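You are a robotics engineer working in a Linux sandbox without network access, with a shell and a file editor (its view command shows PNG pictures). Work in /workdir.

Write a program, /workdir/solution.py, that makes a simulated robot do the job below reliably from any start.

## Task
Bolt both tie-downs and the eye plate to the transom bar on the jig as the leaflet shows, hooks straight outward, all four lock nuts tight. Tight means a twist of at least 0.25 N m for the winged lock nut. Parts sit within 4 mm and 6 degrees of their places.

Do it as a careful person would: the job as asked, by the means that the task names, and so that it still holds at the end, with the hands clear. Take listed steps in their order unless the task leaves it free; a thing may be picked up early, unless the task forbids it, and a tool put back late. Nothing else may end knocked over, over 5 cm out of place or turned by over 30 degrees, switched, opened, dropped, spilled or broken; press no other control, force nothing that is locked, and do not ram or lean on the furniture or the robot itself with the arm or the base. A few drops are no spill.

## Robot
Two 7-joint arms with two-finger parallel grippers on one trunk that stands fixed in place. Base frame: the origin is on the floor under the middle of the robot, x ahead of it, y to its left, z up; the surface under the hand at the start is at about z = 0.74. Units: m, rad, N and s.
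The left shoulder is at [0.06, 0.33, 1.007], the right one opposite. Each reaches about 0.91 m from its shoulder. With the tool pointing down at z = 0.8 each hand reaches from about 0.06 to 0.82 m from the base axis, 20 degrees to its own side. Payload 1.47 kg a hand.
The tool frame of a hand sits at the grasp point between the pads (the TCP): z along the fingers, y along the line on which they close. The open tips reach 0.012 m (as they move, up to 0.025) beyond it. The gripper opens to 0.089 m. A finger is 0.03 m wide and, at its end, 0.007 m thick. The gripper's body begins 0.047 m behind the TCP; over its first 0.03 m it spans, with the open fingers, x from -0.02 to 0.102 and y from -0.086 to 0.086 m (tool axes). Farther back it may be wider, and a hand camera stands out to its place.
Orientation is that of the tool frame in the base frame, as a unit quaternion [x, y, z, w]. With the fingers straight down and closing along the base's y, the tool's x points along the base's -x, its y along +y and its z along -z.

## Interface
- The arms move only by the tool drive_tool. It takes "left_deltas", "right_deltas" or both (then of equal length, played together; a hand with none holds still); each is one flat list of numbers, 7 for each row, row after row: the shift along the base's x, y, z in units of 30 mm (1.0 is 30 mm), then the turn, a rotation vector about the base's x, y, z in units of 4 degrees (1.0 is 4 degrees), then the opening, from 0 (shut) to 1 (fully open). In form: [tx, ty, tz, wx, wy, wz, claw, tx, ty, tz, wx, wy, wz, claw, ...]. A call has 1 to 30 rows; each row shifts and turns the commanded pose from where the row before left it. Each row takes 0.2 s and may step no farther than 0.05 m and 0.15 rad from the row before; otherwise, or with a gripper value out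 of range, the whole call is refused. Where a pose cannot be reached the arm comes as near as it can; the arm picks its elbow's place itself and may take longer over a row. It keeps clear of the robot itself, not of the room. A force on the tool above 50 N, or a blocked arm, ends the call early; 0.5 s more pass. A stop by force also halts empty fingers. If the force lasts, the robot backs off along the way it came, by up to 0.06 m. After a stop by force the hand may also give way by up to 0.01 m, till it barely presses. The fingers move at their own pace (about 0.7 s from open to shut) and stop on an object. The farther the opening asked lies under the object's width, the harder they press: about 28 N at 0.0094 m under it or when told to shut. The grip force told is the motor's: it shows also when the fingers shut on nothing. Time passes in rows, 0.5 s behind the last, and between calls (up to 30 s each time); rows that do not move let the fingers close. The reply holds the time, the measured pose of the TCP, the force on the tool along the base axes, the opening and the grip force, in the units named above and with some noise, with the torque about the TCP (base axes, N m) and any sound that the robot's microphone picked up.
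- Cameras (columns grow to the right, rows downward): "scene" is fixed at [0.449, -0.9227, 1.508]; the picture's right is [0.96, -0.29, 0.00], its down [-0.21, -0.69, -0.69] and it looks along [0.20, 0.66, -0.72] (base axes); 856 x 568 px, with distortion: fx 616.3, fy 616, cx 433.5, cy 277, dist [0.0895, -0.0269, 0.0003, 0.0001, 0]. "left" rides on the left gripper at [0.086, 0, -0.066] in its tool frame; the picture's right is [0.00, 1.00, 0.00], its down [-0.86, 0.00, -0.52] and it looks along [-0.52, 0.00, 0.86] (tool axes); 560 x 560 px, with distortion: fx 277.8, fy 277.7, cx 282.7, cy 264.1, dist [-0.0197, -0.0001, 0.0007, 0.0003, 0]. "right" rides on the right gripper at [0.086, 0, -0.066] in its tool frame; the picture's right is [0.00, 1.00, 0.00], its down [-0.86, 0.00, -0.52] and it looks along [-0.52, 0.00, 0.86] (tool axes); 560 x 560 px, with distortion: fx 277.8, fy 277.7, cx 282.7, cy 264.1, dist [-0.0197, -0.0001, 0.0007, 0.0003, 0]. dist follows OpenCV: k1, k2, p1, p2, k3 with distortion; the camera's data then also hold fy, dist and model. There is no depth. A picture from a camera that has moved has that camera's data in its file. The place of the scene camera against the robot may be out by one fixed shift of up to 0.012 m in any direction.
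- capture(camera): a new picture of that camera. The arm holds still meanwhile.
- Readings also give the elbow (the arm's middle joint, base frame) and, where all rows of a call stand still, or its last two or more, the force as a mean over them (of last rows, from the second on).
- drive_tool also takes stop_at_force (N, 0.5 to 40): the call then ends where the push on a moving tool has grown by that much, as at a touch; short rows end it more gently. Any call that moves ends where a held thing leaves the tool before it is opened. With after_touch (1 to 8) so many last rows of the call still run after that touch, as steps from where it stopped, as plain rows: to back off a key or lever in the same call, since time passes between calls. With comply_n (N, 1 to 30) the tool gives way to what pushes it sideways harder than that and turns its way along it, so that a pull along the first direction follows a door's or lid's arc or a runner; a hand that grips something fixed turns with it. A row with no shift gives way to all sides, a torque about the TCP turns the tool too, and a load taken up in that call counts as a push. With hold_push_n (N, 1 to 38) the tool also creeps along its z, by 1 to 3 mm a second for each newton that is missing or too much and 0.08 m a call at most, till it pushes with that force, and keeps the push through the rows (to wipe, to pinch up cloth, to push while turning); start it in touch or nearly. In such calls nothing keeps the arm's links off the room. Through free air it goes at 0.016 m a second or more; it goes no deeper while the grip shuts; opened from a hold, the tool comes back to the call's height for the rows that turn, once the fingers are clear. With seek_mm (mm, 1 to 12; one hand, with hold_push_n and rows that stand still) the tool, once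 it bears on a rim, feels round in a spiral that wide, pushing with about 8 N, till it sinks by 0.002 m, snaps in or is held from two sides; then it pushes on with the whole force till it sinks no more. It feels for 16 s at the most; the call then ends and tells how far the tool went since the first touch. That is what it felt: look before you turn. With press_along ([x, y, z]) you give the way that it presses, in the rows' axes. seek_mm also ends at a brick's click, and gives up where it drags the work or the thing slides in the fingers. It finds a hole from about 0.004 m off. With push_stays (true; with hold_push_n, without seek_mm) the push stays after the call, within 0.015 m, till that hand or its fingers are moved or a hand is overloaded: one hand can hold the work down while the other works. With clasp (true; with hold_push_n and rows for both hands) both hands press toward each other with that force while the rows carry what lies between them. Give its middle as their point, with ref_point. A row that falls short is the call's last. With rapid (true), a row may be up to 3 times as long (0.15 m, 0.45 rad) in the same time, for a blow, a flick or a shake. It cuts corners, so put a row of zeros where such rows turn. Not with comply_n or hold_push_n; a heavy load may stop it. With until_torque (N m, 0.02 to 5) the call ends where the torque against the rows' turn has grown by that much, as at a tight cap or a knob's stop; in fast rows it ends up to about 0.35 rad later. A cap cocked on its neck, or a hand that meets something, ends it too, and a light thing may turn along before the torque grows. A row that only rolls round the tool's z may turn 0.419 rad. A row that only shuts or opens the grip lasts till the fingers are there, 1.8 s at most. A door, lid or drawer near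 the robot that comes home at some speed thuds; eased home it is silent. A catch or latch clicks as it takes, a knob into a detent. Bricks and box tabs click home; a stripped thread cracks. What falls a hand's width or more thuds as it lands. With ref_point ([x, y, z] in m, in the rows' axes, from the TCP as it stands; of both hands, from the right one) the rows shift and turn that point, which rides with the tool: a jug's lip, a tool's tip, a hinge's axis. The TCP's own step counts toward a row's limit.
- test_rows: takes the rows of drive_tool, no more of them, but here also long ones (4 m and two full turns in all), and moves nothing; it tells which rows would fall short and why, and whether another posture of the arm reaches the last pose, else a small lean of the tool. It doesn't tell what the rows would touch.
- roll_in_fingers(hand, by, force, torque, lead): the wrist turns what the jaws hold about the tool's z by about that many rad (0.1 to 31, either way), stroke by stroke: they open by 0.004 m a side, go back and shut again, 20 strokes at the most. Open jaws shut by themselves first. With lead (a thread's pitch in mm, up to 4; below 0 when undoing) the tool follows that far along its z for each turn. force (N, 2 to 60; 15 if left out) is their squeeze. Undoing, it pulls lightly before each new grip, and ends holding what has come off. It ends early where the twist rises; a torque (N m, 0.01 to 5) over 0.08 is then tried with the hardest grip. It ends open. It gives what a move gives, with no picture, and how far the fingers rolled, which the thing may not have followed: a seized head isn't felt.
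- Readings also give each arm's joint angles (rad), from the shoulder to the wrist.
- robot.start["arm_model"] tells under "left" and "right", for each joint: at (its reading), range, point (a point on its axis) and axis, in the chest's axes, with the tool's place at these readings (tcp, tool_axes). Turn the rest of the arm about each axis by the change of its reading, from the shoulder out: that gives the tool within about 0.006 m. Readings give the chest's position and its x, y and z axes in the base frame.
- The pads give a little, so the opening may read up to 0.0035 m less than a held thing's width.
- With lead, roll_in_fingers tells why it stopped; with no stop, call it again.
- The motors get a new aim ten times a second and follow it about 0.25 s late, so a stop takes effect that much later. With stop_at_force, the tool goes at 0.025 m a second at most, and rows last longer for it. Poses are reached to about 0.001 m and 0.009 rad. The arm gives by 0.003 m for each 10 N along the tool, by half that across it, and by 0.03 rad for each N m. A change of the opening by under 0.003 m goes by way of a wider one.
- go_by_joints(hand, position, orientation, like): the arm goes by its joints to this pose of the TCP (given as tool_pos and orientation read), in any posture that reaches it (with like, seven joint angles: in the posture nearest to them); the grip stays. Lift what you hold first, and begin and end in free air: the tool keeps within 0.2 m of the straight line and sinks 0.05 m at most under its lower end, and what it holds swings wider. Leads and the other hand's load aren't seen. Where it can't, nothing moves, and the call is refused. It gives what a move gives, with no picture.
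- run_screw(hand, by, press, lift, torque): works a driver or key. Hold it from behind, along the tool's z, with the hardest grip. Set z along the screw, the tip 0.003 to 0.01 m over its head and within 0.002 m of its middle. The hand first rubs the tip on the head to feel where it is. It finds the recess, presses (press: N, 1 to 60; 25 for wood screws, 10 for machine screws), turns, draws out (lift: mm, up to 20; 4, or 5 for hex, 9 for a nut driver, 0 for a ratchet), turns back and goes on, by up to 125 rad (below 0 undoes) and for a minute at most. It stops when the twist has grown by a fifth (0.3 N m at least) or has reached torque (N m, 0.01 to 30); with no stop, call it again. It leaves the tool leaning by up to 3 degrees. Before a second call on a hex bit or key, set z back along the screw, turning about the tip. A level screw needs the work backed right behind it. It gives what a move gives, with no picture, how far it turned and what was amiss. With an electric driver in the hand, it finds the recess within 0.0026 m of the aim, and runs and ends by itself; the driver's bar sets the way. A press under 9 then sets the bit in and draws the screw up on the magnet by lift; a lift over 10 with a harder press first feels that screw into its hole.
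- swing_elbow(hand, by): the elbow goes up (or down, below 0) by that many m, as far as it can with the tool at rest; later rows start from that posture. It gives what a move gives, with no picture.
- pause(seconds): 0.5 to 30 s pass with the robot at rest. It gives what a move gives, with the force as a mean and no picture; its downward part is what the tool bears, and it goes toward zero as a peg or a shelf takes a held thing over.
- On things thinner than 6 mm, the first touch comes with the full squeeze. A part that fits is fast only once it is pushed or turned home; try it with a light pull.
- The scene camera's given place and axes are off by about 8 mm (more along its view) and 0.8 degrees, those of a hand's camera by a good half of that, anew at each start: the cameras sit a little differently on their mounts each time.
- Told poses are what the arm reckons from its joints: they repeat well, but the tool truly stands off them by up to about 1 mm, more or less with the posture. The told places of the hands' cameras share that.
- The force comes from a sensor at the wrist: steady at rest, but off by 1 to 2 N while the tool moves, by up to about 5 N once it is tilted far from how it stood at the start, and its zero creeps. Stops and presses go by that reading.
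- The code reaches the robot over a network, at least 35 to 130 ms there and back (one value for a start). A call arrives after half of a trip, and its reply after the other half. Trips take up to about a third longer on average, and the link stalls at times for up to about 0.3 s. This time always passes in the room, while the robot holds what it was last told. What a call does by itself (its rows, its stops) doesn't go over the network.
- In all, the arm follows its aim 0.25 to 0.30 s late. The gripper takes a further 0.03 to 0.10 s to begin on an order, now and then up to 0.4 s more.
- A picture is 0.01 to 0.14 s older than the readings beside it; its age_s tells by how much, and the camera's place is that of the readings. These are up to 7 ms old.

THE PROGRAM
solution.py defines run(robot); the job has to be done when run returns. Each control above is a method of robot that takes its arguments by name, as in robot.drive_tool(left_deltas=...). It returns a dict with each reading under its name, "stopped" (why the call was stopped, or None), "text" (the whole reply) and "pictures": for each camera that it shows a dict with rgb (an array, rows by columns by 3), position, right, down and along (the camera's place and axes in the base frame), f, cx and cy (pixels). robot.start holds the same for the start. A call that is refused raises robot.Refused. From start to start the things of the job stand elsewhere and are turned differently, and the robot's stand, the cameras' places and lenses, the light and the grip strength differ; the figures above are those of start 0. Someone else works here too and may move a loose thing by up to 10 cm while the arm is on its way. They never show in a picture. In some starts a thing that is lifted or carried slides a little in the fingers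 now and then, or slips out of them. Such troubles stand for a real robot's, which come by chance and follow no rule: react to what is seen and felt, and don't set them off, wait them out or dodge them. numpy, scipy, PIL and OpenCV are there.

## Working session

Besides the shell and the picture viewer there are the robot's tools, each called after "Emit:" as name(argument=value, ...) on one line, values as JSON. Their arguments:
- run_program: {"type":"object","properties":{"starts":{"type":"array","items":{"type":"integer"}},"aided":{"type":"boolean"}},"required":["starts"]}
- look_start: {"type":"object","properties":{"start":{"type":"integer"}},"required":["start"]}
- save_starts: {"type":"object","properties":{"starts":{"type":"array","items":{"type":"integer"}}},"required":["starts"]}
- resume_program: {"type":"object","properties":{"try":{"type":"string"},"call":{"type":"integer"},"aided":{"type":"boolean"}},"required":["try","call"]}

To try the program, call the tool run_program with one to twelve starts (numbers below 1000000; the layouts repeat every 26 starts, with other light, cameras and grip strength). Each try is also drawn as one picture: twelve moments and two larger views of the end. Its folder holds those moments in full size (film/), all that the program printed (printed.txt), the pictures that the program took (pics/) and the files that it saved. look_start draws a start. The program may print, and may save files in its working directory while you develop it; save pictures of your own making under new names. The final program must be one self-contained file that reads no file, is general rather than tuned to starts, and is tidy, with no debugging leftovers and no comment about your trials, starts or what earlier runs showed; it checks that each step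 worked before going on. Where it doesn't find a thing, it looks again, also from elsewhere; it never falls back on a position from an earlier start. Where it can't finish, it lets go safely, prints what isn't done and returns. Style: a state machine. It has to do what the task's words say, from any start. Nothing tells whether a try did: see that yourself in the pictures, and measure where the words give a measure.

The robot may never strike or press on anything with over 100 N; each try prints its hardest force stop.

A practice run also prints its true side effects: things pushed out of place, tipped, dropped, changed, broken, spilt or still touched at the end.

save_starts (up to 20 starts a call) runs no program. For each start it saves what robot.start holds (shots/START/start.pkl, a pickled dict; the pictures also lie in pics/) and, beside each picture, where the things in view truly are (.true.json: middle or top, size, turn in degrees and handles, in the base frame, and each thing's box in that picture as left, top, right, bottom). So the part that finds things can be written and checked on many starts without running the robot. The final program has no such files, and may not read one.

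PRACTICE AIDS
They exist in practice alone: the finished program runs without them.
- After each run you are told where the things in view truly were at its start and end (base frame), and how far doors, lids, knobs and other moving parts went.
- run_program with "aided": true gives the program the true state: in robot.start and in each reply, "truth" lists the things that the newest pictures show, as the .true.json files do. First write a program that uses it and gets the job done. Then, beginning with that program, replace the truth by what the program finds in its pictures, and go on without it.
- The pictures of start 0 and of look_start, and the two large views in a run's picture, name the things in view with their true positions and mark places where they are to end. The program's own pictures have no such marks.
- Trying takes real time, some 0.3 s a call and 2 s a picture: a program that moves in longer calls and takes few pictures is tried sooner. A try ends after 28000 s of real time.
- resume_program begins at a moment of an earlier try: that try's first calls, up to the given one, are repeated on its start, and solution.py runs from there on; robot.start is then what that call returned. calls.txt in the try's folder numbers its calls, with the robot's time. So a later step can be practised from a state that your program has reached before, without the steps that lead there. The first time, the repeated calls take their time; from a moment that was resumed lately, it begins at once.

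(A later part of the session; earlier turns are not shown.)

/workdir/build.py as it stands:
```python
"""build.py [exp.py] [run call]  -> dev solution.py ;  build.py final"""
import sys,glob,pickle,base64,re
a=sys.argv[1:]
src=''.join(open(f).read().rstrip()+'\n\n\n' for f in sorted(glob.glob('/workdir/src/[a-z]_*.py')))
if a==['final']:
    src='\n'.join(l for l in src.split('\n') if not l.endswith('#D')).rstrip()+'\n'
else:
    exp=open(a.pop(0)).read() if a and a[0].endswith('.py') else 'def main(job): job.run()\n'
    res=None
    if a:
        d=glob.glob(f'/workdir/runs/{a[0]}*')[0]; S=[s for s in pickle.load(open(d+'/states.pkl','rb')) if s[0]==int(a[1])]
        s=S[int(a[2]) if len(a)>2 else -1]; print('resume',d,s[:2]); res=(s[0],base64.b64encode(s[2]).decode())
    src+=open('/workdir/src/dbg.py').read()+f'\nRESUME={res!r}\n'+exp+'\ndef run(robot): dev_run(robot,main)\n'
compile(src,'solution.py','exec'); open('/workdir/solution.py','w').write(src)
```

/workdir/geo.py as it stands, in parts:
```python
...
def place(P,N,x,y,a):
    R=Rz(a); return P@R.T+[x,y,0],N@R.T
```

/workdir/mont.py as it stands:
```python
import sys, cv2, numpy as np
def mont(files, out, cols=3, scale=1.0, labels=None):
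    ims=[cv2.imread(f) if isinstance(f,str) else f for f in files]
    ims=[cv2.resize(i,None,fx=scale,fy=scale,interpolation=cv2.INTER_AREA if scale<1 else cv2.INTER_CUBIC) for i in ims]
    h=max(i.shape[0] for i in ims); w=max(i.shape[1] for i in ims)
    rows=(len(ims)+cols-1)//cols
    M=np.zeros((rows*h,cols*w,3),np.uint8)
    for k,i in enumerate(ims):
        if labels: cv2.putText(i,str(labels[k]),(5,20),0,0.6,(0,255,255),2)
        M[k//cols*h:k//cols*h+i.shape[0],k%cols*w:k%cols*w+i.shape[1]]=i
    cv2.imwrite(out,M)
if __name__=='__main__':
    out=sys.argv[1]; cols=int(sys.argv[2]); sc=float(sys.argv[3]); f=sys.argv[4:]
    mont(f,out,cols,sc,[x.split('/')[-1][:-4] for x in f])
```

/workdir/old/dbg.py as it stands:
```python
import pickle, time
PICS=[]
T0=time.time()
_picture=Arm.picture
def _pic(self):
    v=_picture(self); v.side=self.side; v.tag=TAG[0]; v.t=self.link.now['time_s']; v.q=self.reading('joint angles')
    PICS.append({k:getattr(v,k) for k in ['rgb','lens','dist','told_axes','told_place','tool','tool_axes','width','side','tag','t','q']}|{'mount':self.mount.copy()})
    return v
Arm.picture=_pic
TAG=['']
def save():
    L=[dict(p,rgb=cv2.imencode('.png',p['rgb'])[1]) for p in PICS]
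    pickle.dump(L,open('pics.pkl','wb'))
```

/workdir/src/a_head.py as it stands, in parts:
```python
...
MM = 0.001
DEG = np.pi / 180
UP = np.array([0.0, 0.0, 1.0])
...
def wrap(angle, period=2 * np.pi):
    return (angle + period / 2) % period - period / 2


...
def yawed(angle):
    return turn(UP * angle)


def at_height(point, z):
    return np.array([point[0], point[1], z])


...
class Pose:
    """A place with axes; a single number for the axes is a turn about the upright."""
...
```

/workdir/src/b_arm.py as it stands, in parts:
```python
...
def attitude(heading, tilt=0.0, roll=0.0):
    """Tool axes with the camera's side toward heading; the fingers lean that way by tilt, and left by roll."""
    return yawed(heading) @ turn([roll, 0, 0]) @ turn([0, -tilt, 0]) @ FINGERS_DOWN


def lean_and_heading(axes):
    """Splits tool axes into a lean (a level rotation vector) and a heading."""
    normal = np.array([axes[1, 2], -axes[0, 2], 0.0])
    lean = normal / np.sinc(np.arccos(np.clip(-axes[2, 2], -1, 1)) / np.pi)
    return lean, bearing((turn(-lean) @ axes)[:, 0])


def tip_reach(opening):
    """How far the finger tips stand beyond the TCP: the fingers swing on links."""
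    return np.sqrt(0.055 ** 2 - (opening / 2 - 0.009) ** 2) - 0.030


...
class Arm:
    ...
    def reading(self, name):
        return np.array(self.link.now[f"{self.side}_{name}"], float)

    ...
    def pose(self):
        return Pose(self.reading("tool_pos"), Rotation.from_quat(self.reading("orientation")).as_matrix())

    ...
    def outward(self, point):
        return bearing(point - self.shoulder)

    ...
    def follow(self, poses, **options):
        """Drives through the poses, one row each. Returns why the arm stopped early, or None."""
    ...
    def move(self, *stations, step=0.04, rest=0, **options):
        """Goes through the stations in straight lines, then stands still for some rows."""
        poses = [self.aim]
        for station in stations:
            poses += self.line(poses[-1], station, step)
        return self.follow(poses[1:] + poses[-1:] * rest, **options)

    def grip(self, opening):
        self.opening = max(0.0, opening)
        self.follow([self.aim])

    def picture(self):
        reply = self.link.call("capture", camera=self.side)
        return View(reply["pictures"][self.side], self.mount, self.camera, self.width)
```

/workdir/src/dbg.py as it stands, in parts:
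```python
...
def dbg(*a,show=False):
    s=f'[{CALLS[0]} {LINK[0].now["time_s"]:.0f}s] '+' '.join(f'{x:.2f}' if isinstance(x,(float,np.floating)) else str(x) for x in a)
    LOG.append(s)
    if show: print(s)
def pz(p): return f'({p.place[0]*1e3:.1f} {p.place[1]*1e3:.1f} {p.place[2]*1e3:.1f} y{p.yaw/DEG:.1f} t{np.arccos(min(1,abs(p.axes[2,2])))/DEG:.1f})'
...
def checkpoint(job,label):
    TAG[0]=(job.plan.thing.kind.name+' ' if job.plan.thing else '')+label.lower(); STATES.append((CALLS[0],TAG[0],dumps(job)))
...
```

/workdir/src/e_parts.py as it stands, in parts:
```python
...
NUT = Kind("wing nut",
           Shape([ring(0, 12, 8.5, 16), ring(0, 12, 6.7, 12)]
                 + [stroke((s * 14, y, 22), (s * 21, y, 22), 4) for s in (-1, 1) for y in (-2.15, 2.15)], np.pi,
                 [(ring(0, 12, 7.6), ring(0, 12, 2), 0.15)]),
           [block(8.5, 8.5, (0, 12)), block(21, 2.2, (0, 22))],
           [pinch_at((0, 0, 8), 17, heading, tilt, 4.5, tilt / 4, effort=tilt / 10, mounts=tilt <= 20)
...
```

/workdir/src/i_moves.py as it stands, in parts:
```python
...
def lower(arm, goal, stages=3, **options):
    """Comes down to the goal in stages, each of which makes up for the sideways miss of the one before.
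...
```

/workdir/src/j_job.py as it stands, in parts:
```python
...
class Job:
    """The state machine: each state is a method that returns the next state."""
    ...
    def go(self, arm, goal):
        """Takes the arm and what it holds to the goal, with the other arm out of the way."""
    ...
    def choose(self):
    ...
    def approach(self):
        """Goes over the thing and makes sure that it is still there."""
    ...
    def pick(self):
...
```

```bash
cd /workdir && cat src/j_job.py src/dbg.py x7.py dev.py
```

```text
# ---------------------------------------------------------------- the job


class State(Enum):
    SURVEY = auto()
    CHOOSE = auto()
    APPROACH = auto()
    LOCATE = auto()
    DRAG = auto()
    PICK = auto()
    SET_DOWN = auto()
    ALIGN = auto()
    INSERT = auto()
    CHECK = auto()
    RECOVER = auto()
    FINISH = auto()
    DONE = auto()


NUDGES = [np.zeros(3)] + [radius * MM * unit(k * 137.5 * DEG) for k, radius in enumerate(np.linspace(0, 2.4, 7))]


class Job:
    """The state machine: each state is a method that returns the next state."""

    def __init__(self, link):
        self.link = link
        self.arms = [Arm(link, "left"), Arm(link, "right")]
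        self.bench = Bench()
        self.planner = Planner(self.arms, self.bench)
        self.state = State.SURVEY
        self.plan = Plan()
        self.held = None
        self.misses = 0
        self.setbacks = 0

    def run(self):
        while self.state is not State.DONE:
            checkpoint(self, self.state.name)  #D
            try:
                self.state = getattr(self, self.state.name.lower())()
            except Trouble as trouble:
                print(f"{self.state.name.lower()}: {trouble}")
                dbg("TROUBLE", trouble)  #D
                self.setbacks += 1
                self.state = State.RECOVER

    @property
    def arm(self):
        return self.plan.arm

    @property
    def thing(self):
        return self.plan.thing

    @property
    def kind(self):
        return self.plan.thing.kind

    # ------------------------------------------------------------ finding

    def survey(self):
        views = []
        for arm in self.arms:
            arm.go_by_joints(arm.home)
        for arm, stops in zip(self.arms, ((0.42, 0.17), (-0.55, -0.31, -0.07))):
            high = [self.look(arm, camera_over(np.array([0.61, y, TABLE]), 0.0, 0.41)) for y in stops]
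            middle = np.array([0.66, 0.27 * arm.sign, TABLE])
            low = [self.look(arm, camera_over(middle, heading * DEG, 0.25, tilt * DEG))
                   for heading, tilt in ((0, 35), (80, 0), (0, 0), (-80, 0))]
            arm.mount, agreeing = solve_mount(high + low, middle)
            dbg("mount", arm.mount[:3] / MM, arm.mount[3:] / DEG, agreeing)  #D
            arm.move(arm.home)
            views += high
        self.bench.take_stock(views)
        dbg("missing", [kind.name for kind in self.bench.missing()], len(self.bench.spots))  #D
        return State.CHOOSE

    @staticmethod
    def look(arm, pose):
        arm.move(pose, rest=3)
        return arm.picture()

    def go(self, arm, goal):
        """Takes the arm and what it holds to the goal, with the other arm out of the way."""
        for other in self.arms:
            if other is not arm and apart(other.aim.place, other.home.place) > 0.01:
                travel(other, other.home, Obstacles(self.bench.things))
        if self.held:
            travel(arm, goal, Obstacles(self.bench.besides(self.thing)), self.held.carry(part_hull(self.kind)))
        else:
            travel(arm, goal, Obstacles(self.bench.things))

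    def choose(self):
        waiting = [thing for kind in LEAFLET_ORDER for thing in self.bench.waiting(kind)]
        if not waiting or waiting[0].kind is STOP[0]:
            return State.FINISH
        self.plan = self.planner.next_carry(waiting[0])
        if self.plan.thing is None:
            return State.FINISH
        dbg("-----", self.kind.name, self.plan.seat, self.arm.side, pz(self.plan.grasp.tool), self.plan.cost, pz(self.plan.goal))  #D
        return State.APPROACH

    def hover_pose(self):
        """The tool's pose above the grasp, with the finger tips clear of the thing."""
        tool = self.thing.pose @ self.plan.grasp.tool
        top = self.thing.pose.carry(part_hull(self.kind))[:, 2].max()
        return tool + max(0.035, top + 0.014 - tool.carry(hand_hull(round(self.arm.opening, 3)))[:, 2].min()) * UP

    def approach(self):
        """Goes over the thing and makes sure that it is still there."""
        arm, thing, shape = self.arm, self.thing, self.kind.shape
        arm.opening = min(FULL_OPENING, self.plan.grasp.width + self.plan.grasp.room)
        hover = self.hover_pose()
        ahead = unit(lean_and_heading(hover.axes)[1])
        behind = max(0.0, (hover.place - thing.pose.carry(shape.edges[:, :3].mean(0))) @ ahead)
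        self.go(arm, hover - behind * ahead * (behind > 0.03))
        pose, support = sight(arm.picture(), shape.edges, thing.pose, on_level(6 * MM, 0 if thing.rack else 4 * DEG))
        dbg("hover", pz(thing.pose), pz(pose), support, err(self.kind, pose))  #D
        if support < 0.45:
            return State.LOCATE
        thing.pose = pose
        return State.DRAG if self.plan.grasp.drags else State.PICK

    def locate(self):
        """Looks for a thing that is not where it was."""
        arm, thing = self.arm, self.thing
        middle = thing.pose.carry(part_hull(self.kind).mean(0))
        heading = arm.outward(middle)
        self.go(arm, camera_over(middle - 0.04 * unit(heading), heading, 0.28))
        view = arm.picture()
        for pose, score in sweep([view], self.kind.shape, thing.pose.place, 0.14):
            pose, support = fit([view], self.kind.shape.edges, pose, ON_LEVEL)
            dbg("locate", pz(pose), score, support, err(self.kind, pose), show=True)  #D
            if support > 0.6 and not self.bench.taken(self.kind, pose, self.bench.besides(thing)):
                thing.pose = pose
                return State.CHOOSE
        return State.FINISH

    # ------------------------------------------------------------ taking and leaving

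    def drag(self):
        """Hooks the finger tips into two of the bar's holes and slides it along the bench."""
        arm, thing, grasp = self.arm, self.thing, self.plan.grasp
        tool = thing.pose @ grasp.tool
        if lower(arm, tool + 3 * MM * UP, stop_at_force=5):
            raise Trouble("the fingers met something above the bar")
        arm.move(arm.aim - 0.011 * UP, step=MM, stop_at_force=5)
        sunk = arm.pose.place - tool.place
        dbg("hooked", sunk / MM, arm.force)  #D
        if sunk[2] > -2.5 * MM:
            raise Trouble("the finger tips did not find the bar's holes")
        path = [pose @ grasp.tool + sunk - MM * UP for pose in slide_path(thing.pose, self.plan.goal, 4)]
        stopped = arm.move(*path, step=0.004, stop_at_force=15)
        thing.pose = Pose(at_height((arm.pose @ grasp.tool.inverse).place, TABLE), (arm.pose @ grasp.tool.inverse).yaw)
        thing.shifts += 1
        dbg("dragged", stopped, pz(thing.pose), arm.force)  #D
        arm.move(arm.aim + 0.03 * UP, step=0.01)
        return State.CHOOSE

    def pick(self):
        arm, thing, grasp = self.arm, self.thing, self.plan.grasp
        hover = self.hover_pose()
        if apart(arm.aim.place, hover.place) > 0.01:
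            self.go(arm, hover)
        if lower(arm, thing.pose @ grasp.tool, stop_at_force=5):
            raise Trouble(f"the fingers met something on their way down to the {self.kind.name}")
        dbg("down", (arm.pose.place - (thing.pose @ grasp.tool).place) / MM)  #D
        arm.grip(grasp.width - self.kind.squeeze)
        dbg("grip", arm.width / MM, grasp.width / MM, arm.force, arm.reading("grip_force"))  #D
        if not grasp.lifted.width - 3.5 * MM < arm.width < grasp.width + 3 * MM:
            raise Trouble(f"the fingers did not close on the {self.kind.name}")
        pose, support = sight(arm.picture(), self.kind.shape.edges, thing.pose, on_level(3 * MM, 0 if thing.rack else 3 * DEG))
        dbg("gripped", pz(pose), support, err(self.kind, pose))  #D
        if support > 0.45:
            thing.pose = pose
        self.held = grasp.flush.tool.inverse if grasp.flush else arm.pose.inverse @ thing.pose
        self.misses = 0
        arm.move(arm.aim + 0.025 * UP, step=0.005, rest=2)
        self.check_hold(arm.picture())
        return State.SET_DOWN if self.plan.seat is None else State.ALIGN

    def check_hold(self, view):
        """Makes sure that the part is still in the fingers, and notes how far it has slid."""
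        arm, grasp = self.arm, self.plan.grasp
        if arm.width < grasp.lifted.width - 3.5 * MM:
            self.held = None
            raise Trouble(f"the {self.kind.name} has slipped out")
        pose = view.tool @ self.held
        pads = view.tool.carry((0, 0, tip_reach(arm.width) - 0.01))
        about = Pose(pads, yawed(bearing(view.tool.axes[:, 1]) + np.pi / 2))
        along, pitch = self.kind.play
        found, support = sight(view, self.kind.shape.edges, pose - 8 * MM * UP, (along, 1.2 * MM, 12 * MM, 0, pitch, 0),
                               about - 8 * MM * UP)
        dbg("hold", (found.place - pose.place) @ about.axes / MM, rotvec(found.axes @ pose.axes.T) @ about.axes / DEG, support, arm.width / MM, err(self.kind, found))  #D
        if support > 0.45:
            self.held = view.tool.inverse @ found

    def release(self):
        """Lets go and rises until the fingers are clear of the part."""
        arm = self.arm
        self.thing.pose, self.held = arm.pose @ self.held, None
        arm.grip(min(FULL_OPENING, arm.width + 7 * MM))
        top = max(self.thing.pose.carry(part_hull(self.kind))[:, 2].max(),
                  TABLE + BOLT_TOP * MM if self.plan.seat is not None else 0)
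        rise = max(0.035, top + 0.014 - arm.pose.carry(hand_hull(round(arm.opening, 3)))[:, 2].min())
        arm.move(arm.aim + rise * UP, step=0.012, rest=2)

    def set_down(self):
        arm, goal = self.arm, self.plan.goal
        self.go(arm, goal @ self.held.inverse + 0.03 * UP)
        self.check_hold(arm.picture())
        arm.move(goal @ self.held.inverse + 0.02 * UP)
        arm.move(arm.aim - 0.025 * UP, step=0.002, stop_at_force=3 + self.kind.weight)
        dbg("set down", pz(arm.pose @ self.held), arm.force)  #D
        self.release()
        self.thing.pose = Pose(at_height(self.thing.pose.place, TABLE), self.thing.pose.yaw)
        self.thing.shifts += 1
        return State.CHOOSE

    # ------------------------------------------------------------ mounting

    def align(self):
        """Sights the seat beside the held part, so that the arm's own errors drop out."""
        arm, plan, kind, jig = self.arm, self.plan, self.kind, self.bench.jig
        above = plan.goal @ self.held.inverse + (kind.entry + 0.02) * UP
        if kind in (BAR, TIE):
            sideways = at_height(above.axes[:, 1], 0)
            back = sideways * np.sign(sideways @ (arm.shoulder - above.place)) * (0.06 if kind is BAR else 0.042)
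        else:
            back = -0.035 * unit(lean_and_heading(above.axes)[1])
        self.go(arm, above + back)
        view = arm.picture()
        self.check_hold(view)
        seen, support = sight(view, seat_marks(kind, plan.seat), jig.pose, on_level(5 * MM))
        dbg("seat", (seen.place - jig.pose.place) / MM, support)  #D
        if support > 0.6:
            plan.goal.place = seen.carry(kind.seats[plan.seat].place)
        arm.move(plan.goal @ self.held.inverse + (kind.entry + 0.02) * UP, step=0.015, rest=2)
        self.check_hold(arm.picture())
        return State.INSERT

    def insert(self):
        arm, plan, kind = self.arm, self.plan, self.kind
        seated = plan.goal @ self.held.inverse + NUDGES[self.misses]
        drop = max(0.0, plan.goal.place[2] + 2 * MM - seated.carry(hand_hull(round(arm.width, 3)))[:, 2].min())
        stopped = lower(arm, seated + (kind.entry + 2 * MM) * UP, stop_at_force=3)
        dbg("above", (arm.pose.place - seated.place) / MM, stopped, err(kind, arm.pose @ self.held, arm))  #D
        for _ in range(4):
            height = arm.pose.place[2] - seated.place[2]
            arm.move(arm.aim - (height - drop + 1.5 * MM) * UP, step=1.5 * MM, stop_at_force=3 + kind.weight / 2)
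            height = arm.pose.place[2] - seated.place[2]
            dbg("touch", (arm.pose.place - seated.place) / MM, drop / MM, arm.force)  #D
            if height < drop + 1.5 * MM or height > kind.entry - 2.5 * MM:
                break
        if height > kind.entry + 1.5 * MM if kind is BOLT else height > max(kind.entry - 5 * MM, drop + 1.5 * MM):
            self.misses += 1
            dbg("MISS", kind.name, height / MM, show=True)  #D
            arm.move(arm.aim + 0.015 * UP, step=0.005)
            if self.misses == len(NUDGES):
                raise Trouble(f"the {kind.name} does not go on")
            return State.ALIGN
        self.release()
        return State.CHECK

    def check(self):
        """Looks whether the part sits on its seat."""
        plan, kind = self.plan, self.kind
        pose, support = sight(self.arm.picture(), kind.shape.edges, plan.goal, on_level(4 * MM, 0 if self.thing.rack else 3 * DEG))
        dbg("check", kind.name, (pose.place - plan.goal.place) / MM, wrap(pose.yaw - plan.goal.yaw) / DEG, support, err(kind, plan.goal))  #D
        self.thing.pose, self.thing.seat = plan.goal, plan.seat
        return State.CHOOSE

    def recover(self):
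        return State.DONE

    def finish(self):
        return State.DONE


# ======================= dev harness
import pickle, time, io, base64, traceback
np.set_printoptions(precision=2,suppress=True,linewidth=200)
PICS=[]; STATES=[]; TAG=['']; CALLS=[0]; T0=time.time(); LINK=[None]; LOG=[]
def dbg(*a,show=False):
    s=f'[{CALLS[0]} {LINK[0].now["time_s"]:.0f}s] '+' '.join(f'{x:.2f}' if isinstance(x,(float,np.floating)) else str(x) for x in a)
    LOG.append(s)
    if show: print(s)
def pz(p): return f'({p.place[0]*1e3:.1f} {p.place[1]*1e3:.1f} {p.place[2]*1e3:.1f} y{p.yaw/DEG:.1f} t{np.arccos(min(1,abs(p.axes[2,2])))/DEG:.1f})'
def tru(name='',near=None):
    T=[t for t in (LINK[0].truth or []) if name in t['name']]
    if near is not None: T=sorted(T,key=lambda t:np.linalg.norm(np.array(t['centre'])-near))[:1]
    return [(t['centre'],t['yaw'],t['tilt'],t.get('foot_top_z')) for t in T]
STOP=[None]
NAMES={BOLT:('bolt',31.5),WIDE:('wide',1),GOLD:('small gold',1),BAR:('bar',19),EYE:('eye',20.5),TIE:('tie-down',31),NUT:('nut',11)}
def err(K,pose,arm=None):
    if not LINK[0].truth: return ''
    if arm: arm.picture()
    c=pose.carry(np.array([90 if K is TIE else 0,0,NAMES[K][1]])*MM); t=tru(NAMES[K][0],c)
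    return f'TRUE{np.round((np.array(t[0][0])-c)/MM,1)} y{wrap(t[0][1]*DEG-pose.yaw,np.pi)/DEG:.1f} t{t[0][2]}' if t else 'TRUE?'
_picture=Arm.picture
def _pic(self):
    v=_picture(self); v.side=self.side; v.tag=TAG[0]; v.t=self.link.now['time_s']; v.q=self.reading('joint angles'); v.n=len(PICS)
    PICS.append({k:getattr(v,k) for k in ['lens','dist','width','side','tag','t','q']}|dict(rgb=cv2.imencode('.png',v.rgb)[1],mount=self.mount.copy(),
        told_axes=v.told.axes,told_place=v.told.place,tool=v.tool.place,tool_axes=v.tool.axes,call=CALLS[0],truth=self.link.truth))
    return v
Arm.picture=_pic
_call=Link.call
Link.truth=None
def _c(self,control,**a):
    CALLS[0]+=1; r=_call(self,control,**a)
    if 'truth' in r: self.truth=r['truth']['things'] if isinstance(r['truth'],dict) else r['truth']
    self.last=r
    if r.get('stopped') and 'as much as was asked' not in r['stopped']: dbg('  stopped:',r['stopped'])
    snd=[l for l in r.get('text','').split('\n') if 'sound' in l.lower() or 'heard' in l.lower()]
    if snd: dbg('  SOUND',snd)
    return r
Link.call=_c
class _P(pickle.Pickler):
    def persistent_id(s,o):
        if isinstance(o,Link): return 'LINK'
        if isinstance(o,Enum): return f'{type(o).__name__}.{o.name}'
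        if type(o).__name__=='Grasp':
            for k,K in zip(('BOLT','WIDE','BAR','EYE','TIE','GOLD','NUT'),LEAFLET_ORDER):
                if o in K.grasps: return f'{k}.grasps[{K.grasps.index(o)}]'
        if isinstance(o,type) or type(o).__name__ in('Shape','Kind'):
            for k,v in globals().items():
                if v is o and (not isinstance(o,type) or o.__module__==Arm.__module__): return k
class _U(pickle.Unpickler):
    def persistent_load(s,k): return LINK[0] if k=='LINK' else eval(k,globals())
def dumps(o):
    b=io.BytesIO(); _P(b,protocol=1).dump(o); return b.getvalue()
def checkpoint(job,label):
    TAG[0]=(job.plan.thing.kind.name+' ' if job.plan.thing else '')+label.lower(); STATES.append((CALLS[0],TAG[0],dumps(job)))
def dev_run(robot,main):
    LINK[0]=link=Link(robot)
    if RESUME: CALLS[0]=RESUME[0]; job=_U(io.BytesIO(base64.b64decode(RESUME[1]))).load()
    else: job=Job(link)
    try: main(job)
    except Exception: print(traceback.format_exc()[-900:])
    finally:
        pickle.dump(PICS,open('pics.pkl','wb')); pickle.dump(STATES,open('states.pkl','wb')); open('log.txt','w').write('\n'.join(LOG)+'\n')
        print('real',round(time.time()-T0),'sim',link.now['time_s'],'calls',CALLS[0],'pics',len(PICS))
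def rd(a,l=''): dbg(l,pz(a.pose),a.force,a.reading('wrist_torque'),a.width/MM,a.reading('grip_force'),show=True)
def main(job):
    Job.check_hold=lambda s,v:None
    B=job.bench; job.choose(); job.approach(); a=job.arm; t=job.thing; p=job.plan
    job.pick(); job.held=p.grasp.tool.inverse; job.align(); checkpoint(job,'aligned')
    S=p.goal@job.held.inverse; dbg('seated',pz(S),pz(p.goal),show=True)
    lower(a,S+(NUT.entry+0.002)*UP); rd(a,'above'); dbg(err(NUT,a.pose@job.held,a),show=True); checkpoint(job,'above')
    a.move(a.aim-0.012*UP,step=0.001,stop_at_force=3); rd(a,'touch'); a.picture(); dbg(tru('nut',p.goal.place),show=True); checkpoint(job,'touch')
    for k in range(6):
        a.follow([Pose(a.aim.place,yawed(-0.1*j)@a.aim.axes) for j in range(1,6)],hold_push_n=4); rd(a,'turn'); print(job.link.last['text'][-300:] if k==0 else ''); a.picture(); dbg(tru('nut',p.goal.place),show=True)
        a.aim=Pose(at_height(a.aim.place,a.pose.place[2]),a.aim.axes)
    checkpoint(job,'turned')
import glob, pickle, json, sys, time, os
def dbg(*a,**k): pass
TAG=['']
for f in sorted(glob.glob('/workdir/src/[a-z]_*.py')): exec(compile(open(f).read(),f,'exec'))
from mont import mont
np.set_printoptions(precision=4,suppress=True,linewidth=170)
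def load(run):
    if isinstance(run,int): run=glob.glob(f'/workdir/runs/{run:03d}_*')[0]
    elif not run.startswith('/') and not run.startswith('runs'): run=sorted(glob.glob('/workdir/runs/'+run+'*'))[0]
    V=[]
    for p in pickle.load(open(run+'/pics.pkl','rb')):
        v=View.__new__(View); v.__dict__.update(p); v.rgb=cv2.imdecode(p['rgb'],1); v.told=Pose(p['told_place'],p['told_axes']); v.tool=Pose(p['tool'],p['tool_axes']); v.remount(p['mount']); V.append(v)
    return V
def bgr(v): return v.rgb[...,::-1].copy()
def truth(i):
    T={}
    for c in ['scene','left','right']:
        for t in json.load(open(f'/workdir/shots/{i%26}/pics/000_{c}.true.json'))['things']: T[(t['name'],tuple(t['centre']))]=t
    return list(T.values())
def survey(i,tags=('survey',)):
    M=pickle.load(open('/workdir/mounts.pkl','rb'))[i]
    V=[v for v in load(glob.glob(f'/workdir/runs/00[789]_start{i}')[0]) if v.tag in tags]
    for v in V: v.remount(M[v.side])
    return V
def ortho(v,c,yaw,L,W,res,z):
    u,w=np.meshgrid((np.arange(int(L/res))-int(L/res)/2)*res,(np.arange(int(W/res))-int(W/res)/2)*res)
    P=at_height(c,z)+u[...,None]*unit(yaw)-w[...,None]*unit(yaw+np.pi/2)
    return cv2.remap(bgr(v),v.project(P).astype(np.float32),None,cv2.INTER_CUBIC)
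def grid(im,res,step=0.01):
    h,w=im.shape[:2]; im=im.copy()
    for k in range(-30,31):
        x=int(round(w/2+k*step/res)); y=int(round(h/2+k*step/res)); l=12 if k%5==0 else 5
        cv2.line(im,(x,0),(x,l),(0,0,255),1); cv2.line(im,(0,y),(l,y),(0,0,255),1)
    return im
def pz(p): return f'({p.place[0]*1e3:.1f} {p.place[1]*1e3:.1f} {p.place[2]*1e3:.1f} y{p.yaw/DEG:.1f} t{np.arccos(min(1,abs(p.axes[2,2])))/DEG:.1f})'
def crop(v,c,half=60,scale=4,marks=()):
    u=v.project(np.asarray(c,float)); x0,y0=np.round(u).astype(int)-half
    im=cv2.resize(cv2.getRectSubPix(bgr(v),(2*half+1,2*half+1),(float(x0+half),float(y0+half))),None,fx=scale,fy=scale,interpolation=cv2.INTER_CUBIC)
    for P,col in zip(marks,[(0,0,255),(0,255,0),(255,255,0),(255,0,255)]):
        for q in v.project(P): cv2.circle(im,tuple(np.round(((q-[x0,y0])+0.5)*scale-0.5).astype(int)),1,col,-1)
    return im
class FakeLink:
    def __init__(s,i=0): s.now=pickle.load(open(f'/workdir/shots/{i}/start.pkl','rb'))
def bench(i):
    B=Bench(); K={k.name:k for k,_,_ in EXPECTED}
    for n,p,y in pickle.load(open('/workdir/benches.pkl','rb'))[i]: B.add(Thing(K[n],Pose(p,y)))
    return B
def fake_arms(): L=FakeLink(); return [Arm(L,'left'),Arm(L,'right')]
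def tr(v,name,near):
    T=[t for t in (v.truth or []) if name in t['name']]
    return min(T,key=lambda t:np.linalg.norm(np.array(t['centre'])-near)) if T else None
def chart(B,extra=(),label='',k=600):
    im=np.full((int(.62*k),int(1.5*k),3),255,np.uint8); px=lambda P:np.int32(np.c_[(0.7-P[:,1])*k,(1.04-P[:,0])*k]*16)
    for t,col in [(t,(0,0,0)) for t in B.things]+[(t,(0,0,255)) for t in extra]:
        for lo,hi in t.kind.blocks: cv2.polylines(im,[px(t.pose.carry([(lo[0],lo[1],0),(hi[0],lo[1],0),(hi[0],hi[1],0),(lo[0],hi[1],0)]))],True,col,1,cv2.LINE_AA,4)
    for s in(-1,1): cv2.circle(im,tuple(px(np.array([[.06,.33*s]]))[0]),int(.716*k*16),(0,180,0),1,cv2.LINE_AA,4)
    cv2.putText(im,label,(5,20),0,.7,(255,0,0),2); return im
```

```bash
cd /workdir && ls runs | tail -20 && cat runs/018*/log.txt | cut -c1-220 && ls runs/018* && cat runs/018*/printed.txt | head -30 | cut -c1-400
```

```text
013_start0
014_start0
015_start0
016_start27
016_start28
016_start29
016_start30
016_start31
016_start32
016_start33
016_start34
016_start35
016_start36
016_start39
016_start50
017_start36
017_start39
017_start46
017_start52
018_start36
[418 642s] ----- wing nut 0 right (0.0 0.0 28.5 y0.0 t0.0) 1.92 (685.1 -235.0 804.8 y10.0 t0.0)
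[421 651s] hover (553.9 -535.7 740.0 y60.2 t0.0) (554.4 -534.8 740.0 y60.1 t0.0) 0.98 TRUE?
[424 656s] down [0.13 0.52 0.  ]
[425 657s] grip 17.60 17.00 [-0.4 -0.6  0.3] 27.9
[426 657s] gripped (554.6 -535.0 740.0 y60.2 t0.0) 0.64 TRUE?
[429 664s] resync [ 0.58  2.06 -2.  ] [-0.24  0.09 -0.12]
[431 666s] seat [5.82 1.29 0.  ] 0.62
[433 667s] seated (691.0 -233.7 833.3 y10.0 t0.0) (691.0 -233.7 804.8 y10.0 t0.0)
[436 671s] above (690.0 -233.3 847.4 y10.1 t0.3) [-0.4 -0.5  0.2] [ 0.09 -0.03  0.  ] 17.60 27.8
[437 671s] TRUE?
[438 673s] touch (691.0 -233.0 845.1 y10.1 t0.3) [-0.7 -0.7  0.7] [ 0.11 -0.03 -0.01] 17.60 27.5
[439 673s] []
[440 675s] turn (691.5 -234.0 845.2 y-18.8 t0.5) [ 0.1 -1.3  3.6] [ 0.06 -0.05 -0.01] 17.60 27.5
[441 675s] []
[442 677s] turn (691.5 -233.9 845.2 y-47.4 t0.5) [-0.3 -1.4  4.8] [ 0.07 -0.01  0.01] 17.60 28.2
[443 677s] []
[444 679s] turn (691.1 -233.8 845.3 y-76.2 t0.5) [ 0.4 -0.9  3.1] [ 0.04 -0.04 -0.01] 17.60 27.6
[445 679s] []
[446 680s] turn (691.3 -233.7 845.2 y-104.5 t0.6) [-0.2 -0.5  4.4] [ 0.08  0.02 -0.01] 17.60 28.0
[447 680s] []
[448 682s] turn (691.5 -234.0 845.3 y-133.5 t0.6) [-0.6 -1.   3.5] [0.04 0.02 0.01] 17.60 28.0
[449 682s] []
[450 684s] turn (691.1 -233.8 845.3 y-162.1 t0.6) [-0.2 -1.3  4.3] [ 0.03 -0.04  0.01] 17.60 27.7
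[451 684s] []
calls.txt
film
film.png
log.txt
pics
pics.pkl
printed.txt
solution.py
states.pkl
[433 667s] seated (691.0 -233.7 833.3 y10.0 t0.0) (691.0 -233.7 804.8 y10.0 t0.0)
[436 671s] above (690.0 -233.3 847.4 y10.1 t0.3) [-0.4 -0.5  0.2] [ 0.09 -0.03  0.  ] 17.60 27.8
[437 671s] TRUE?
[438 673s] touch (691.0 -233.0 845.1 y10.1 t0.3) [-0.7 -0.7  0.7] [ 0.11 -0.03 -0.01] 17.60 27.5
[439 673s] []
[440 675s] turn (691.5 -234.0 845.2 y-18.8 t0.5) [ 0.1 -1.3  3.6] [ 0.06 -0.05 -0.01] 17.60 27.5
_grip_force: 27.5
right_joint angles: [0.201, 0.695, -0.07, 1.408, 0.059, 1.038, 0.445]
right_elbow: [0.284, -0.2881, 1.1988]
right joints allow a turn about the tool's z of: [2.967, -3.84]
chest position: [-0.0002, -0.0, 1.0071]
chest axes: [[1.0, 0.0, 0.0001], [0.0, 1.0, 0.0], [-0.0001, 0.0, 1.0]]
[441 675s] []
[442 677s] turn (691.5 -233.9 845.2 y-47.4 t0.5) [-0.3 -1.4  4.8] [ 0.07 -0.01  0.01] 17.60 28.2

[443 677s] []
[444 679s] turn (691.1 -233.8 845.3 y-76.2 t0.5) [ 0.4 -0.9  3.1] [ 0.04 -0.04 -0.01] 17.60 27.6

[445 679s] []
[446 680s] turn (691.3 -233.7 845.2 y-104.5 t0.6) [-0.2 -0.5  4.4] [ 0.08  0.02 -0.01] 17.60 28.0

[447 680s] []
[448 682s] turn (691.5 -234.0 845.3 y-133.5 t0.6) [-0.6 -1.   3.5] [0.04 0.02 0.01] 17.60 28.0

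[449 682s] []
[450 684s] turn (691.1 -233.8 845.3 y-162.1 t0.6) [-0.2 -1.3  4.3] [ 0.03 -0.04  0.01] 17.60 27.7

[451 684s] []
real 1072 sim 683.9 calls 451 pics 13
```

View /workdir/start0/pics/000_scene.png

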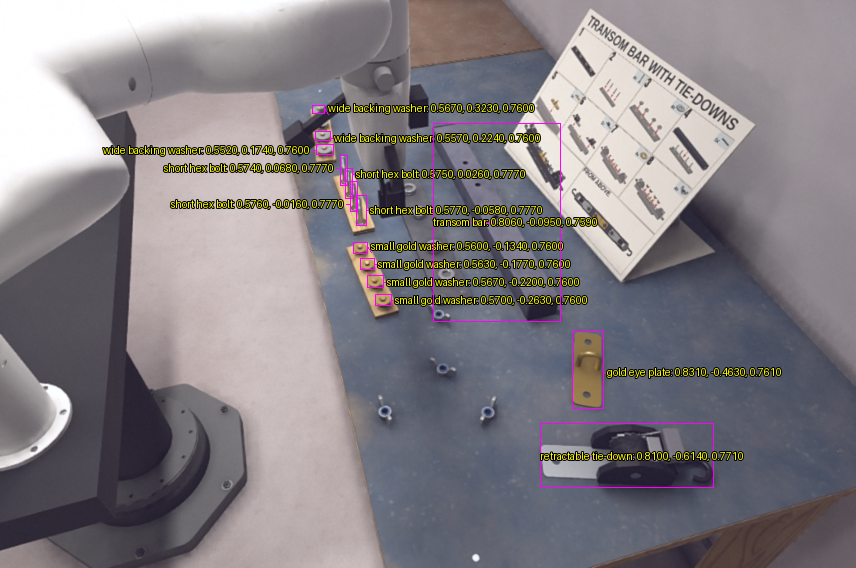

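```bash
cd /workdir && cat > x8.py <<'EOF'
def rd(a,l=''): dbg(l,pz(a.pose),a.force,np.round(a.reading('wrist_torque'),3).tolist(),a.width/MM,a.reading('grip_force'),show=True)
def main(job):
    Job.check_hold=lambda s,v:None
    B=job.bench; job.choose(); job.approach(); a=job.arm; t=job.thing; p=job.plan
    job.pick(); job.held=p.grasp.tool.inverse
    p.goal=Pose((0.685,-0.2355,0.8048),p.goal.yaw+np.pi*2/3)
    S=p.goal@job.held.inverse; dbg('seated',pz(S),pz(p.goal),show=True)
    job.go(a,S+0.035*UP); a.picture()
    lower(a,S+(NUT.entry+0.002)*UP); rd(a,'above'); a.picture(); checkpoint(job,'above')
    a.move(a.aim-0.012*UP,step=0.001,stop_at_force=3); rd(a,'touch'); a.picture(); checkpoint(job,'touch')
    for k in range(9):
        a.follow([Pose(a.aim.place,yawed(-0.1*j)@a.aim.axes) for j in range(1,6)],hold_push_n=4); rd(a,'turn')
        a.aim=Pose(at_height(a.aim.place,a.pose.place[2]),a.aim.axes)
    print(job.link.last['text'][:700])
    a.picture(); checkpoint(job,'turned')
EOF
python3 build.py x8.py 017_start36 418
```

```text
resume /workdir/runs/017_start36 (418, 'gold washer finish')
```

Emit:
resume_program(try="017_start36", call=418, aided=true)

```text
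start 36: the program ran to its end; ended at 686 s after 28 calls; force stops 0; side effects: tie nut1 is still touched; picture: runs/019_start36/film.png
truly, at the start (base frame, m): short hex bolt middle [0.586, 0.042, 0.777], turned -86.0 degrees; wide backing washer middle [0.59, 0.278, 0.76], turned -82.0 degrees; small gold washer middle [0.572, -0.198, 0.76], turned -100.0 degrees; short hex bolt middle [0.588, 0.0, 0.777], turned -86.0 degrees; wide backing washer middle [0.597, 0.228, 0.76], turned -82.0 degrees; small gold washer middle [0.565, -0.24, 0.76], turned -100.0 degrees; short hex bolt middle [0.591, -0.042, 0.777], turned -86.0 degrees; wide backing washer middle [0.603, 0.179, 0.76], turned -82.0 degrees; small gold washer middle [0.557, -0.283, 0.76], turned -100.0 degrees; short hex bolt middle [0.594, -0.084, 0.777], turned -86.0 degrees; wide backing washer middle [0.61, 0.129, 0.76], turned -82.0 degrees; small gold washer middle [0.549, -0.325, 0.76], turned -100.0 degrees; transom bar middle [0.786, -0.192, 0.759], turned -92.0 degrees; gold eye plate middle [0.865, -0.191, 0.761], turned -86.0 degrees; retractable tie-down middle [0.827, 0.227, 0.771], turned -11.0 degrees; retractable tie-down middle [0.712, -0.566, 0.771], turned -135.0 degrees
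truly, at the end (base frame, m): short hex bolt middle [0.685, 0.005, 0.785], turned -90.0 degrees; small gold washer middle [0.685, 0.005, 0.804], turned -86.0 degrees; short hex bolt middle [0.685, -0.068, 0.785], turned -90.0 degrees; small gold washer middle [0.685, -0.067, 0.804], turned -45.0 degrees; short hex bolt middle [0.685, -0.164, 0.785], turned -90.0 degrees; small gold washer middle [0.685, -0.163, 0.804], turned -86.0 degrees; short hex bolt middle [0.685, -0.236, 0.785], turned -96.0 degrees; small gold washer middle [0.685, -0.236, 0.804], turned -80.0 degrees; transom bar middle [0.684, -0.115, 0.781], turned -90.0 degrees; gold eye plate middle [0.685, -0.116, 0.821], turned -90.0 degrees; retractable tie-down middle [0.685, 0.094, 0.831], turned 90.0 degrees; retractable tie-down middle [0.685, -0.325, 0.831], turned -90.0 degrees; winged lock nut middle [0.514, -0.384, 0.751], turned -154.0 degrees; winged lock nut middle [0.685, -0.236, 0.824], turned -128.0 degrees; winged lock nut middle [0.566, -0.46, 0.751], turned -151.0 degrees; winged lock nut middle [0.602, -0.406, 0.751], turned -145.0 degrees
[428 660s] seated (685.0 -235.5 833.3 y130.0 t0.0) (685.0 -235.5 804.8 y130.0 t0.0)
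[433 669s] above (685.6 -235.2 847.1 y129.9 t0.3) [-0.3 -0.4  0.2] [0.07, -0.02, 0.0] 17.60 28.1
[435 671s] touch (685.4 -235.5 842.5 y129.9 t0.1) [-0.9 -0.8  0.5] [0.08, -0.07, -0.01] 17.60 28.0
[437 673s] turn (685.3 -235.7 842.4 y101.4 t0.2) [-1.4 -0.8  3.1] [0.04, 0.04, 0.03] 17.60 28.4
[438 674s] turn (685.4 -235.9 842.3 y72.5 t0.1) [-1.6 -0.7  3.8] [0.06, 0.02, 0.02] 17.60 27.7
[439 676s] turn (685.2 -235.8 842.1 y44.0 t0.2) [-2.  -0.3  3.9] [0.04, 0.01, 0.01] 17.60 28.0
[440 678s] turn (685.0 -235.6 842.0 y15.5 t0.3) [-2.  -0.4  4. ] [0.07, 0.02, 0.03] 17.60 28.2
[441 679s] turn (684.8 -235.1 841.8 y-13.2 t0.1) [-1.5 -0.1  3.3] [0.01, -0.04, 0.03] 17.60 28.0
[442 681s] turn (684.7 -234.7 841.7 y-42.1 t0.1) [-1.2 -0.8  3.2] [0.06, -0.06, 0.04] 17.60 28.2
[443 683s] turn (684.9 -234.6 841.6 y-70.7 t0.1) [-1.2 -0.3  4.3] [-0.01, 0.0, 0.03] 17.60 27.4
[444 684s] turn (685.0 -234.7 841.5 y-99.1 t0.2) [-1.1  0.2  5. ] [0.04, 0.0, 0.03] 17.60 27.8
[445 686s] turn (685.2 -235.0 841.4 y-128.0 t0.3) [-0.9  0.4  4.3] [0.14, 0.02, 0.05] 17.60 28.0
time_s: 686.0
left_tool_pos: [0.4193, 0.47, 1.0173]
left_orientation: [0.984, 0.148, 0.1, -0.014]
left_ft_force: [-1.3, -0.8, 0.4]
left_wrist_torque: [0.12, -0.19, 0.0]
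left_grip_width: 0.0294
left_grip_force: 0.1
left_joint angles: [-0.298, -0.473, -0.072, 2.402, -0.021, 1.009, -0.056]
left_elbow: [-0.024, 0.3079, 1.2919]
right_tool_pos: [0.6852, -0.235, 0.8414]
right_orientation: [-0.438, 0.899, 0.002, 0.002]
right_ft_force: [-0.9, 0.4, 4.3]
right_wrist_torque: [0.14, 0.02, 0.05]
right_grip_width: 0.0176
right_grip_force: 28.0
right_joint angles: [0.529, 0.744, -0.524, 1.44, 0.403, 1.061, 2.157]
right_elbow: [0.2739, -0.2359, 1.1919]
right joints allow a turn about the tool's z of: [1.047,
real 304 sim 686.0 calls 446 pics 7
```

```bash
cd /workdir
cat > x9.py <<'EOF'
def rd(a,l=''): dbg(l,pz(a.pose),a.force,np.round(a.reading('wrist_torque'),3).tolist(),a.width/MM,a.reading('grip_force'),show=True)
def main(job):
    a=job.arm; c=np.array([0.685,-0.2355,0]); foot=0.8129; wings=-128*DEG; out=a.outward(c)
    gap=0.011
    def T(h,tipz,op): return Pose(c+(tipz+tip_reach(op))*UP,attitude(h))
    def arc(h0,h1,tipz,op,step=0.41):
        n=int(np.ceil(abs(h1-h0)/step)); return [T(h0+(h1-h0)*k/n,tipz,op) for k in range(1,n+1)]
    a.grip(0.022); h=wings
    for k in range(14):
        h0=out+wrap(wings-out-90*DEG,np.pi)+90*DEG
        a.opening=0.018
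        a.follow([T(h,foot+0.027,0.018)]*2+arc(h,h0,foot+0.027,0.018)+[T(h0,foot+0.027,0.018)])
        s=a.follow([T(h0,foot+0.014,gap)]*2,stop_at_force=4)
        if k in(0,5): a.picture()
        a.opening=gap
        h1=out-100*DEG
        s2=a.follow([a.aim]+arc(h0,h1,foot+0.014,gap),until_torque=0.4)
        rd(a,f'{k} {h0/DEG:.0f} {s} {s2}')
        h=lean_and_heading(a.pose.axes)[1]; back=(a.width-0.0043)/0.030
        w0=h0; wings=h+back; foot-=0.0015875*wrap(w0-wings-np.pi)/(2*np.pi)+0.0015875/2
        h=lean_and_heading(a.aim.axes)[1]
        checkpoint(job,f'stroke{k}')
        if s2: break
    dbg(foot/MM,show=True)
    a.grip(0.024); a.move(a.aim+0.05*UP); a.picture()
EOF
python3 build.py x9.py 019_start36 446
```

```text
resume /workdir/runs/019_start36 (446, 'wing nut turned')
```

Emit:
resume_program(try="019_start36", call=446, aided=true)

```text
start 36: the program ran to its end; ended at 776 s after 42 calls; force stops 0; side effects: none; picture: runs/020_start36/film.png
truly, at the start (base frame, m): short hex bolt middle [0.586, 0.042, 0.777], turned -86.0 degrees; wide backing washer middle [0.59, 0.278, 0.76], turned -82.0 degrees; small gold washer middle [0.572, -0.198, 0.76], turned -100.0 degrees; short hex bolt middle [0.588, 0.0, 0.777], turned -86.0 degrees; wide backing washer middle [0.597, 0.228, 0.76], turned -82.0 degrees; small gold washer middle [0.565, -0.24, 0.76], turned -100.0 degrees; short hex bolt middle [0.591, -0.042, 0.777], turned -86.0 degrees; wide backing washer middle [0.603, 0.179, 0.76], turned -82.0 degrees; small gold washer middle [0.557, -0.283, 0.76], turned -100.0 degrees; short hex bolt middle [0.594, -0.084, 0.777], turned -86.0 degrees; wide backing washer middle [0.61, 0.129, 0.76], turned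 -82.0 degrees; small gold washer middle [0.549, -0.325, 0.76], turned -100.0 degrees; transom bar middle [0.786, -0.192, 0.759], turned -92.0 degrees; gold eye plate middle [0.865, -0.191, 0.761], turned -86.0 degrees; retractable tie-down middle [0.827, 0.227, 0.771], turned -11.0 degrees; retractable tie-down middle [0.712, -0.566, 0.771], turned -135.0 degrees
truly, at the end (base frame, m): short hex bolt middle [0.685, 0.005, 0.785], turned -90.0 degrees; small gold washer middle [0.686, 0.005, 0.804], turned -87.0 degrees; short hex bolt middle [0.685, -0.068, 0.785], turned -90.0 degrees; small gold washer middle [0.686, -0.067, 0.804], turned -45.0 degrees; short hex bolt middle [0.685, -0.164, 0.785], turned -90.0 degrees; small gold washer middle [0.685, -0.163, 0.804], turned -86.0 degrees; short hex bolt middle [0.685, -0.235, 0.785], turned -97.0 degrees; small gold washer middle [0.685, -0.236, 0.804], turned -80.0 degrees; transom bar middle [0.685, -0.115, 0.781], turned -90.0 degrees; gold eye plate middle [0.686, -0.116, 0.821], turned -90.0 degrees; retractable tie-down middle [0.689, 0.094, 0.831], turned 89.0 degrees; retractable tie-down middle [0.684, -0.325, 0.831], turned -91.0 degrees; winged lock nut middle [0.514, -0.384, 0.751], turned -154.0 degrees; winged lock nut middle [0.685, -0.235, 0.816], turned 77.0 degrees; winged lock nut middle [0.566, -0.46, 0.751], turned -151.0 degrees; winged lock nut middle [0.602, -0.406, 0.751], turned -145.0 degrees
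[451 694s] 0 52 None None (684.8 -234.7 849.7 y-91.5 t0.3) [0.3 0.3 0.2] [0.16, -0.04, 0.04] 11.20 0.5
[454 702s] 1 102 None None (685.0 -234.8 849.7 y-91.5 t0.2) [-0.3 -0.8  0.7] [0.1, -0.02, 0.03] 11.50 1.3
[457 709s] 2 102 None None (685.0 -234.7 848.9 y-91.6 t0.2) [-0.1  0.1  0.1] [0.07, -0.01, 0.03] 12.20 1.2
[460 716s] 3 103 None None (684.7 -235.2 848.5 y-91.3 t0.3) [0.5 0.2 0.3] [0.11, -0.02, 0.04] 11.20 1.1
[463 724s] 4 102 None None (684.6 -235.2 847.6 y-91.7 t0.3) [-0.3 -0.3  0. ] [0.11, -0.12, 0.02] 11.50 0.7
[467 731s] 5 102 None None (685.2 -235.1 846.6 y-91.6 t0.4) [-0.2 -0.2 -0.2] [0.09, -0.03, 0.02] 11.50 0.9
[470 738s] 6 102 None None (684.8 -234.9 845.4 y-91.5 t0.3) [ 0.2  0.2 -0.3] [0.05, -0.03, 0.01] 12.20 1.2
[473 746s] 7 104 None None (685.0 -235.0 845.0 y-91.5 t0.1) [-0.2  0.1  0.4] [0.05, 0.0, 0.04] 11.50 1.3
[476 753s] 8 102 None None (684.9 -234.9 844.2 y-91.5 t0.3) [-0.4  0.   0.7] [0.04, 0.01, 0.03] 12.20 0.7
[479 760s] 9 104 None None (685.2 -235.0 843.3 y-91.5 t0.2) [-0.2 -0.6  0.7] [0.04, -0.01, 0.04] 11.20 0.9
[482 768s] 10 102 None None (685.0 -235.0 842.3 y-91.1 t0.1) [0.  0.3 0.5] [0.02, -0.02, 0.28] 14.40 7.7
[485 773s] 11 108 None stopped in row 5 (right hand): the torque grew by the amount asked; the commanded pose is now the measured one (684.8 -235.3 841.2 y71.3 t0.2) [-0.2  0.1  0.7] [-0.01, 0.03, -0.01] 10.90 0.0
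[485 773s] 804.31
real 675 sim 775.5 calls 488 pics 3
```

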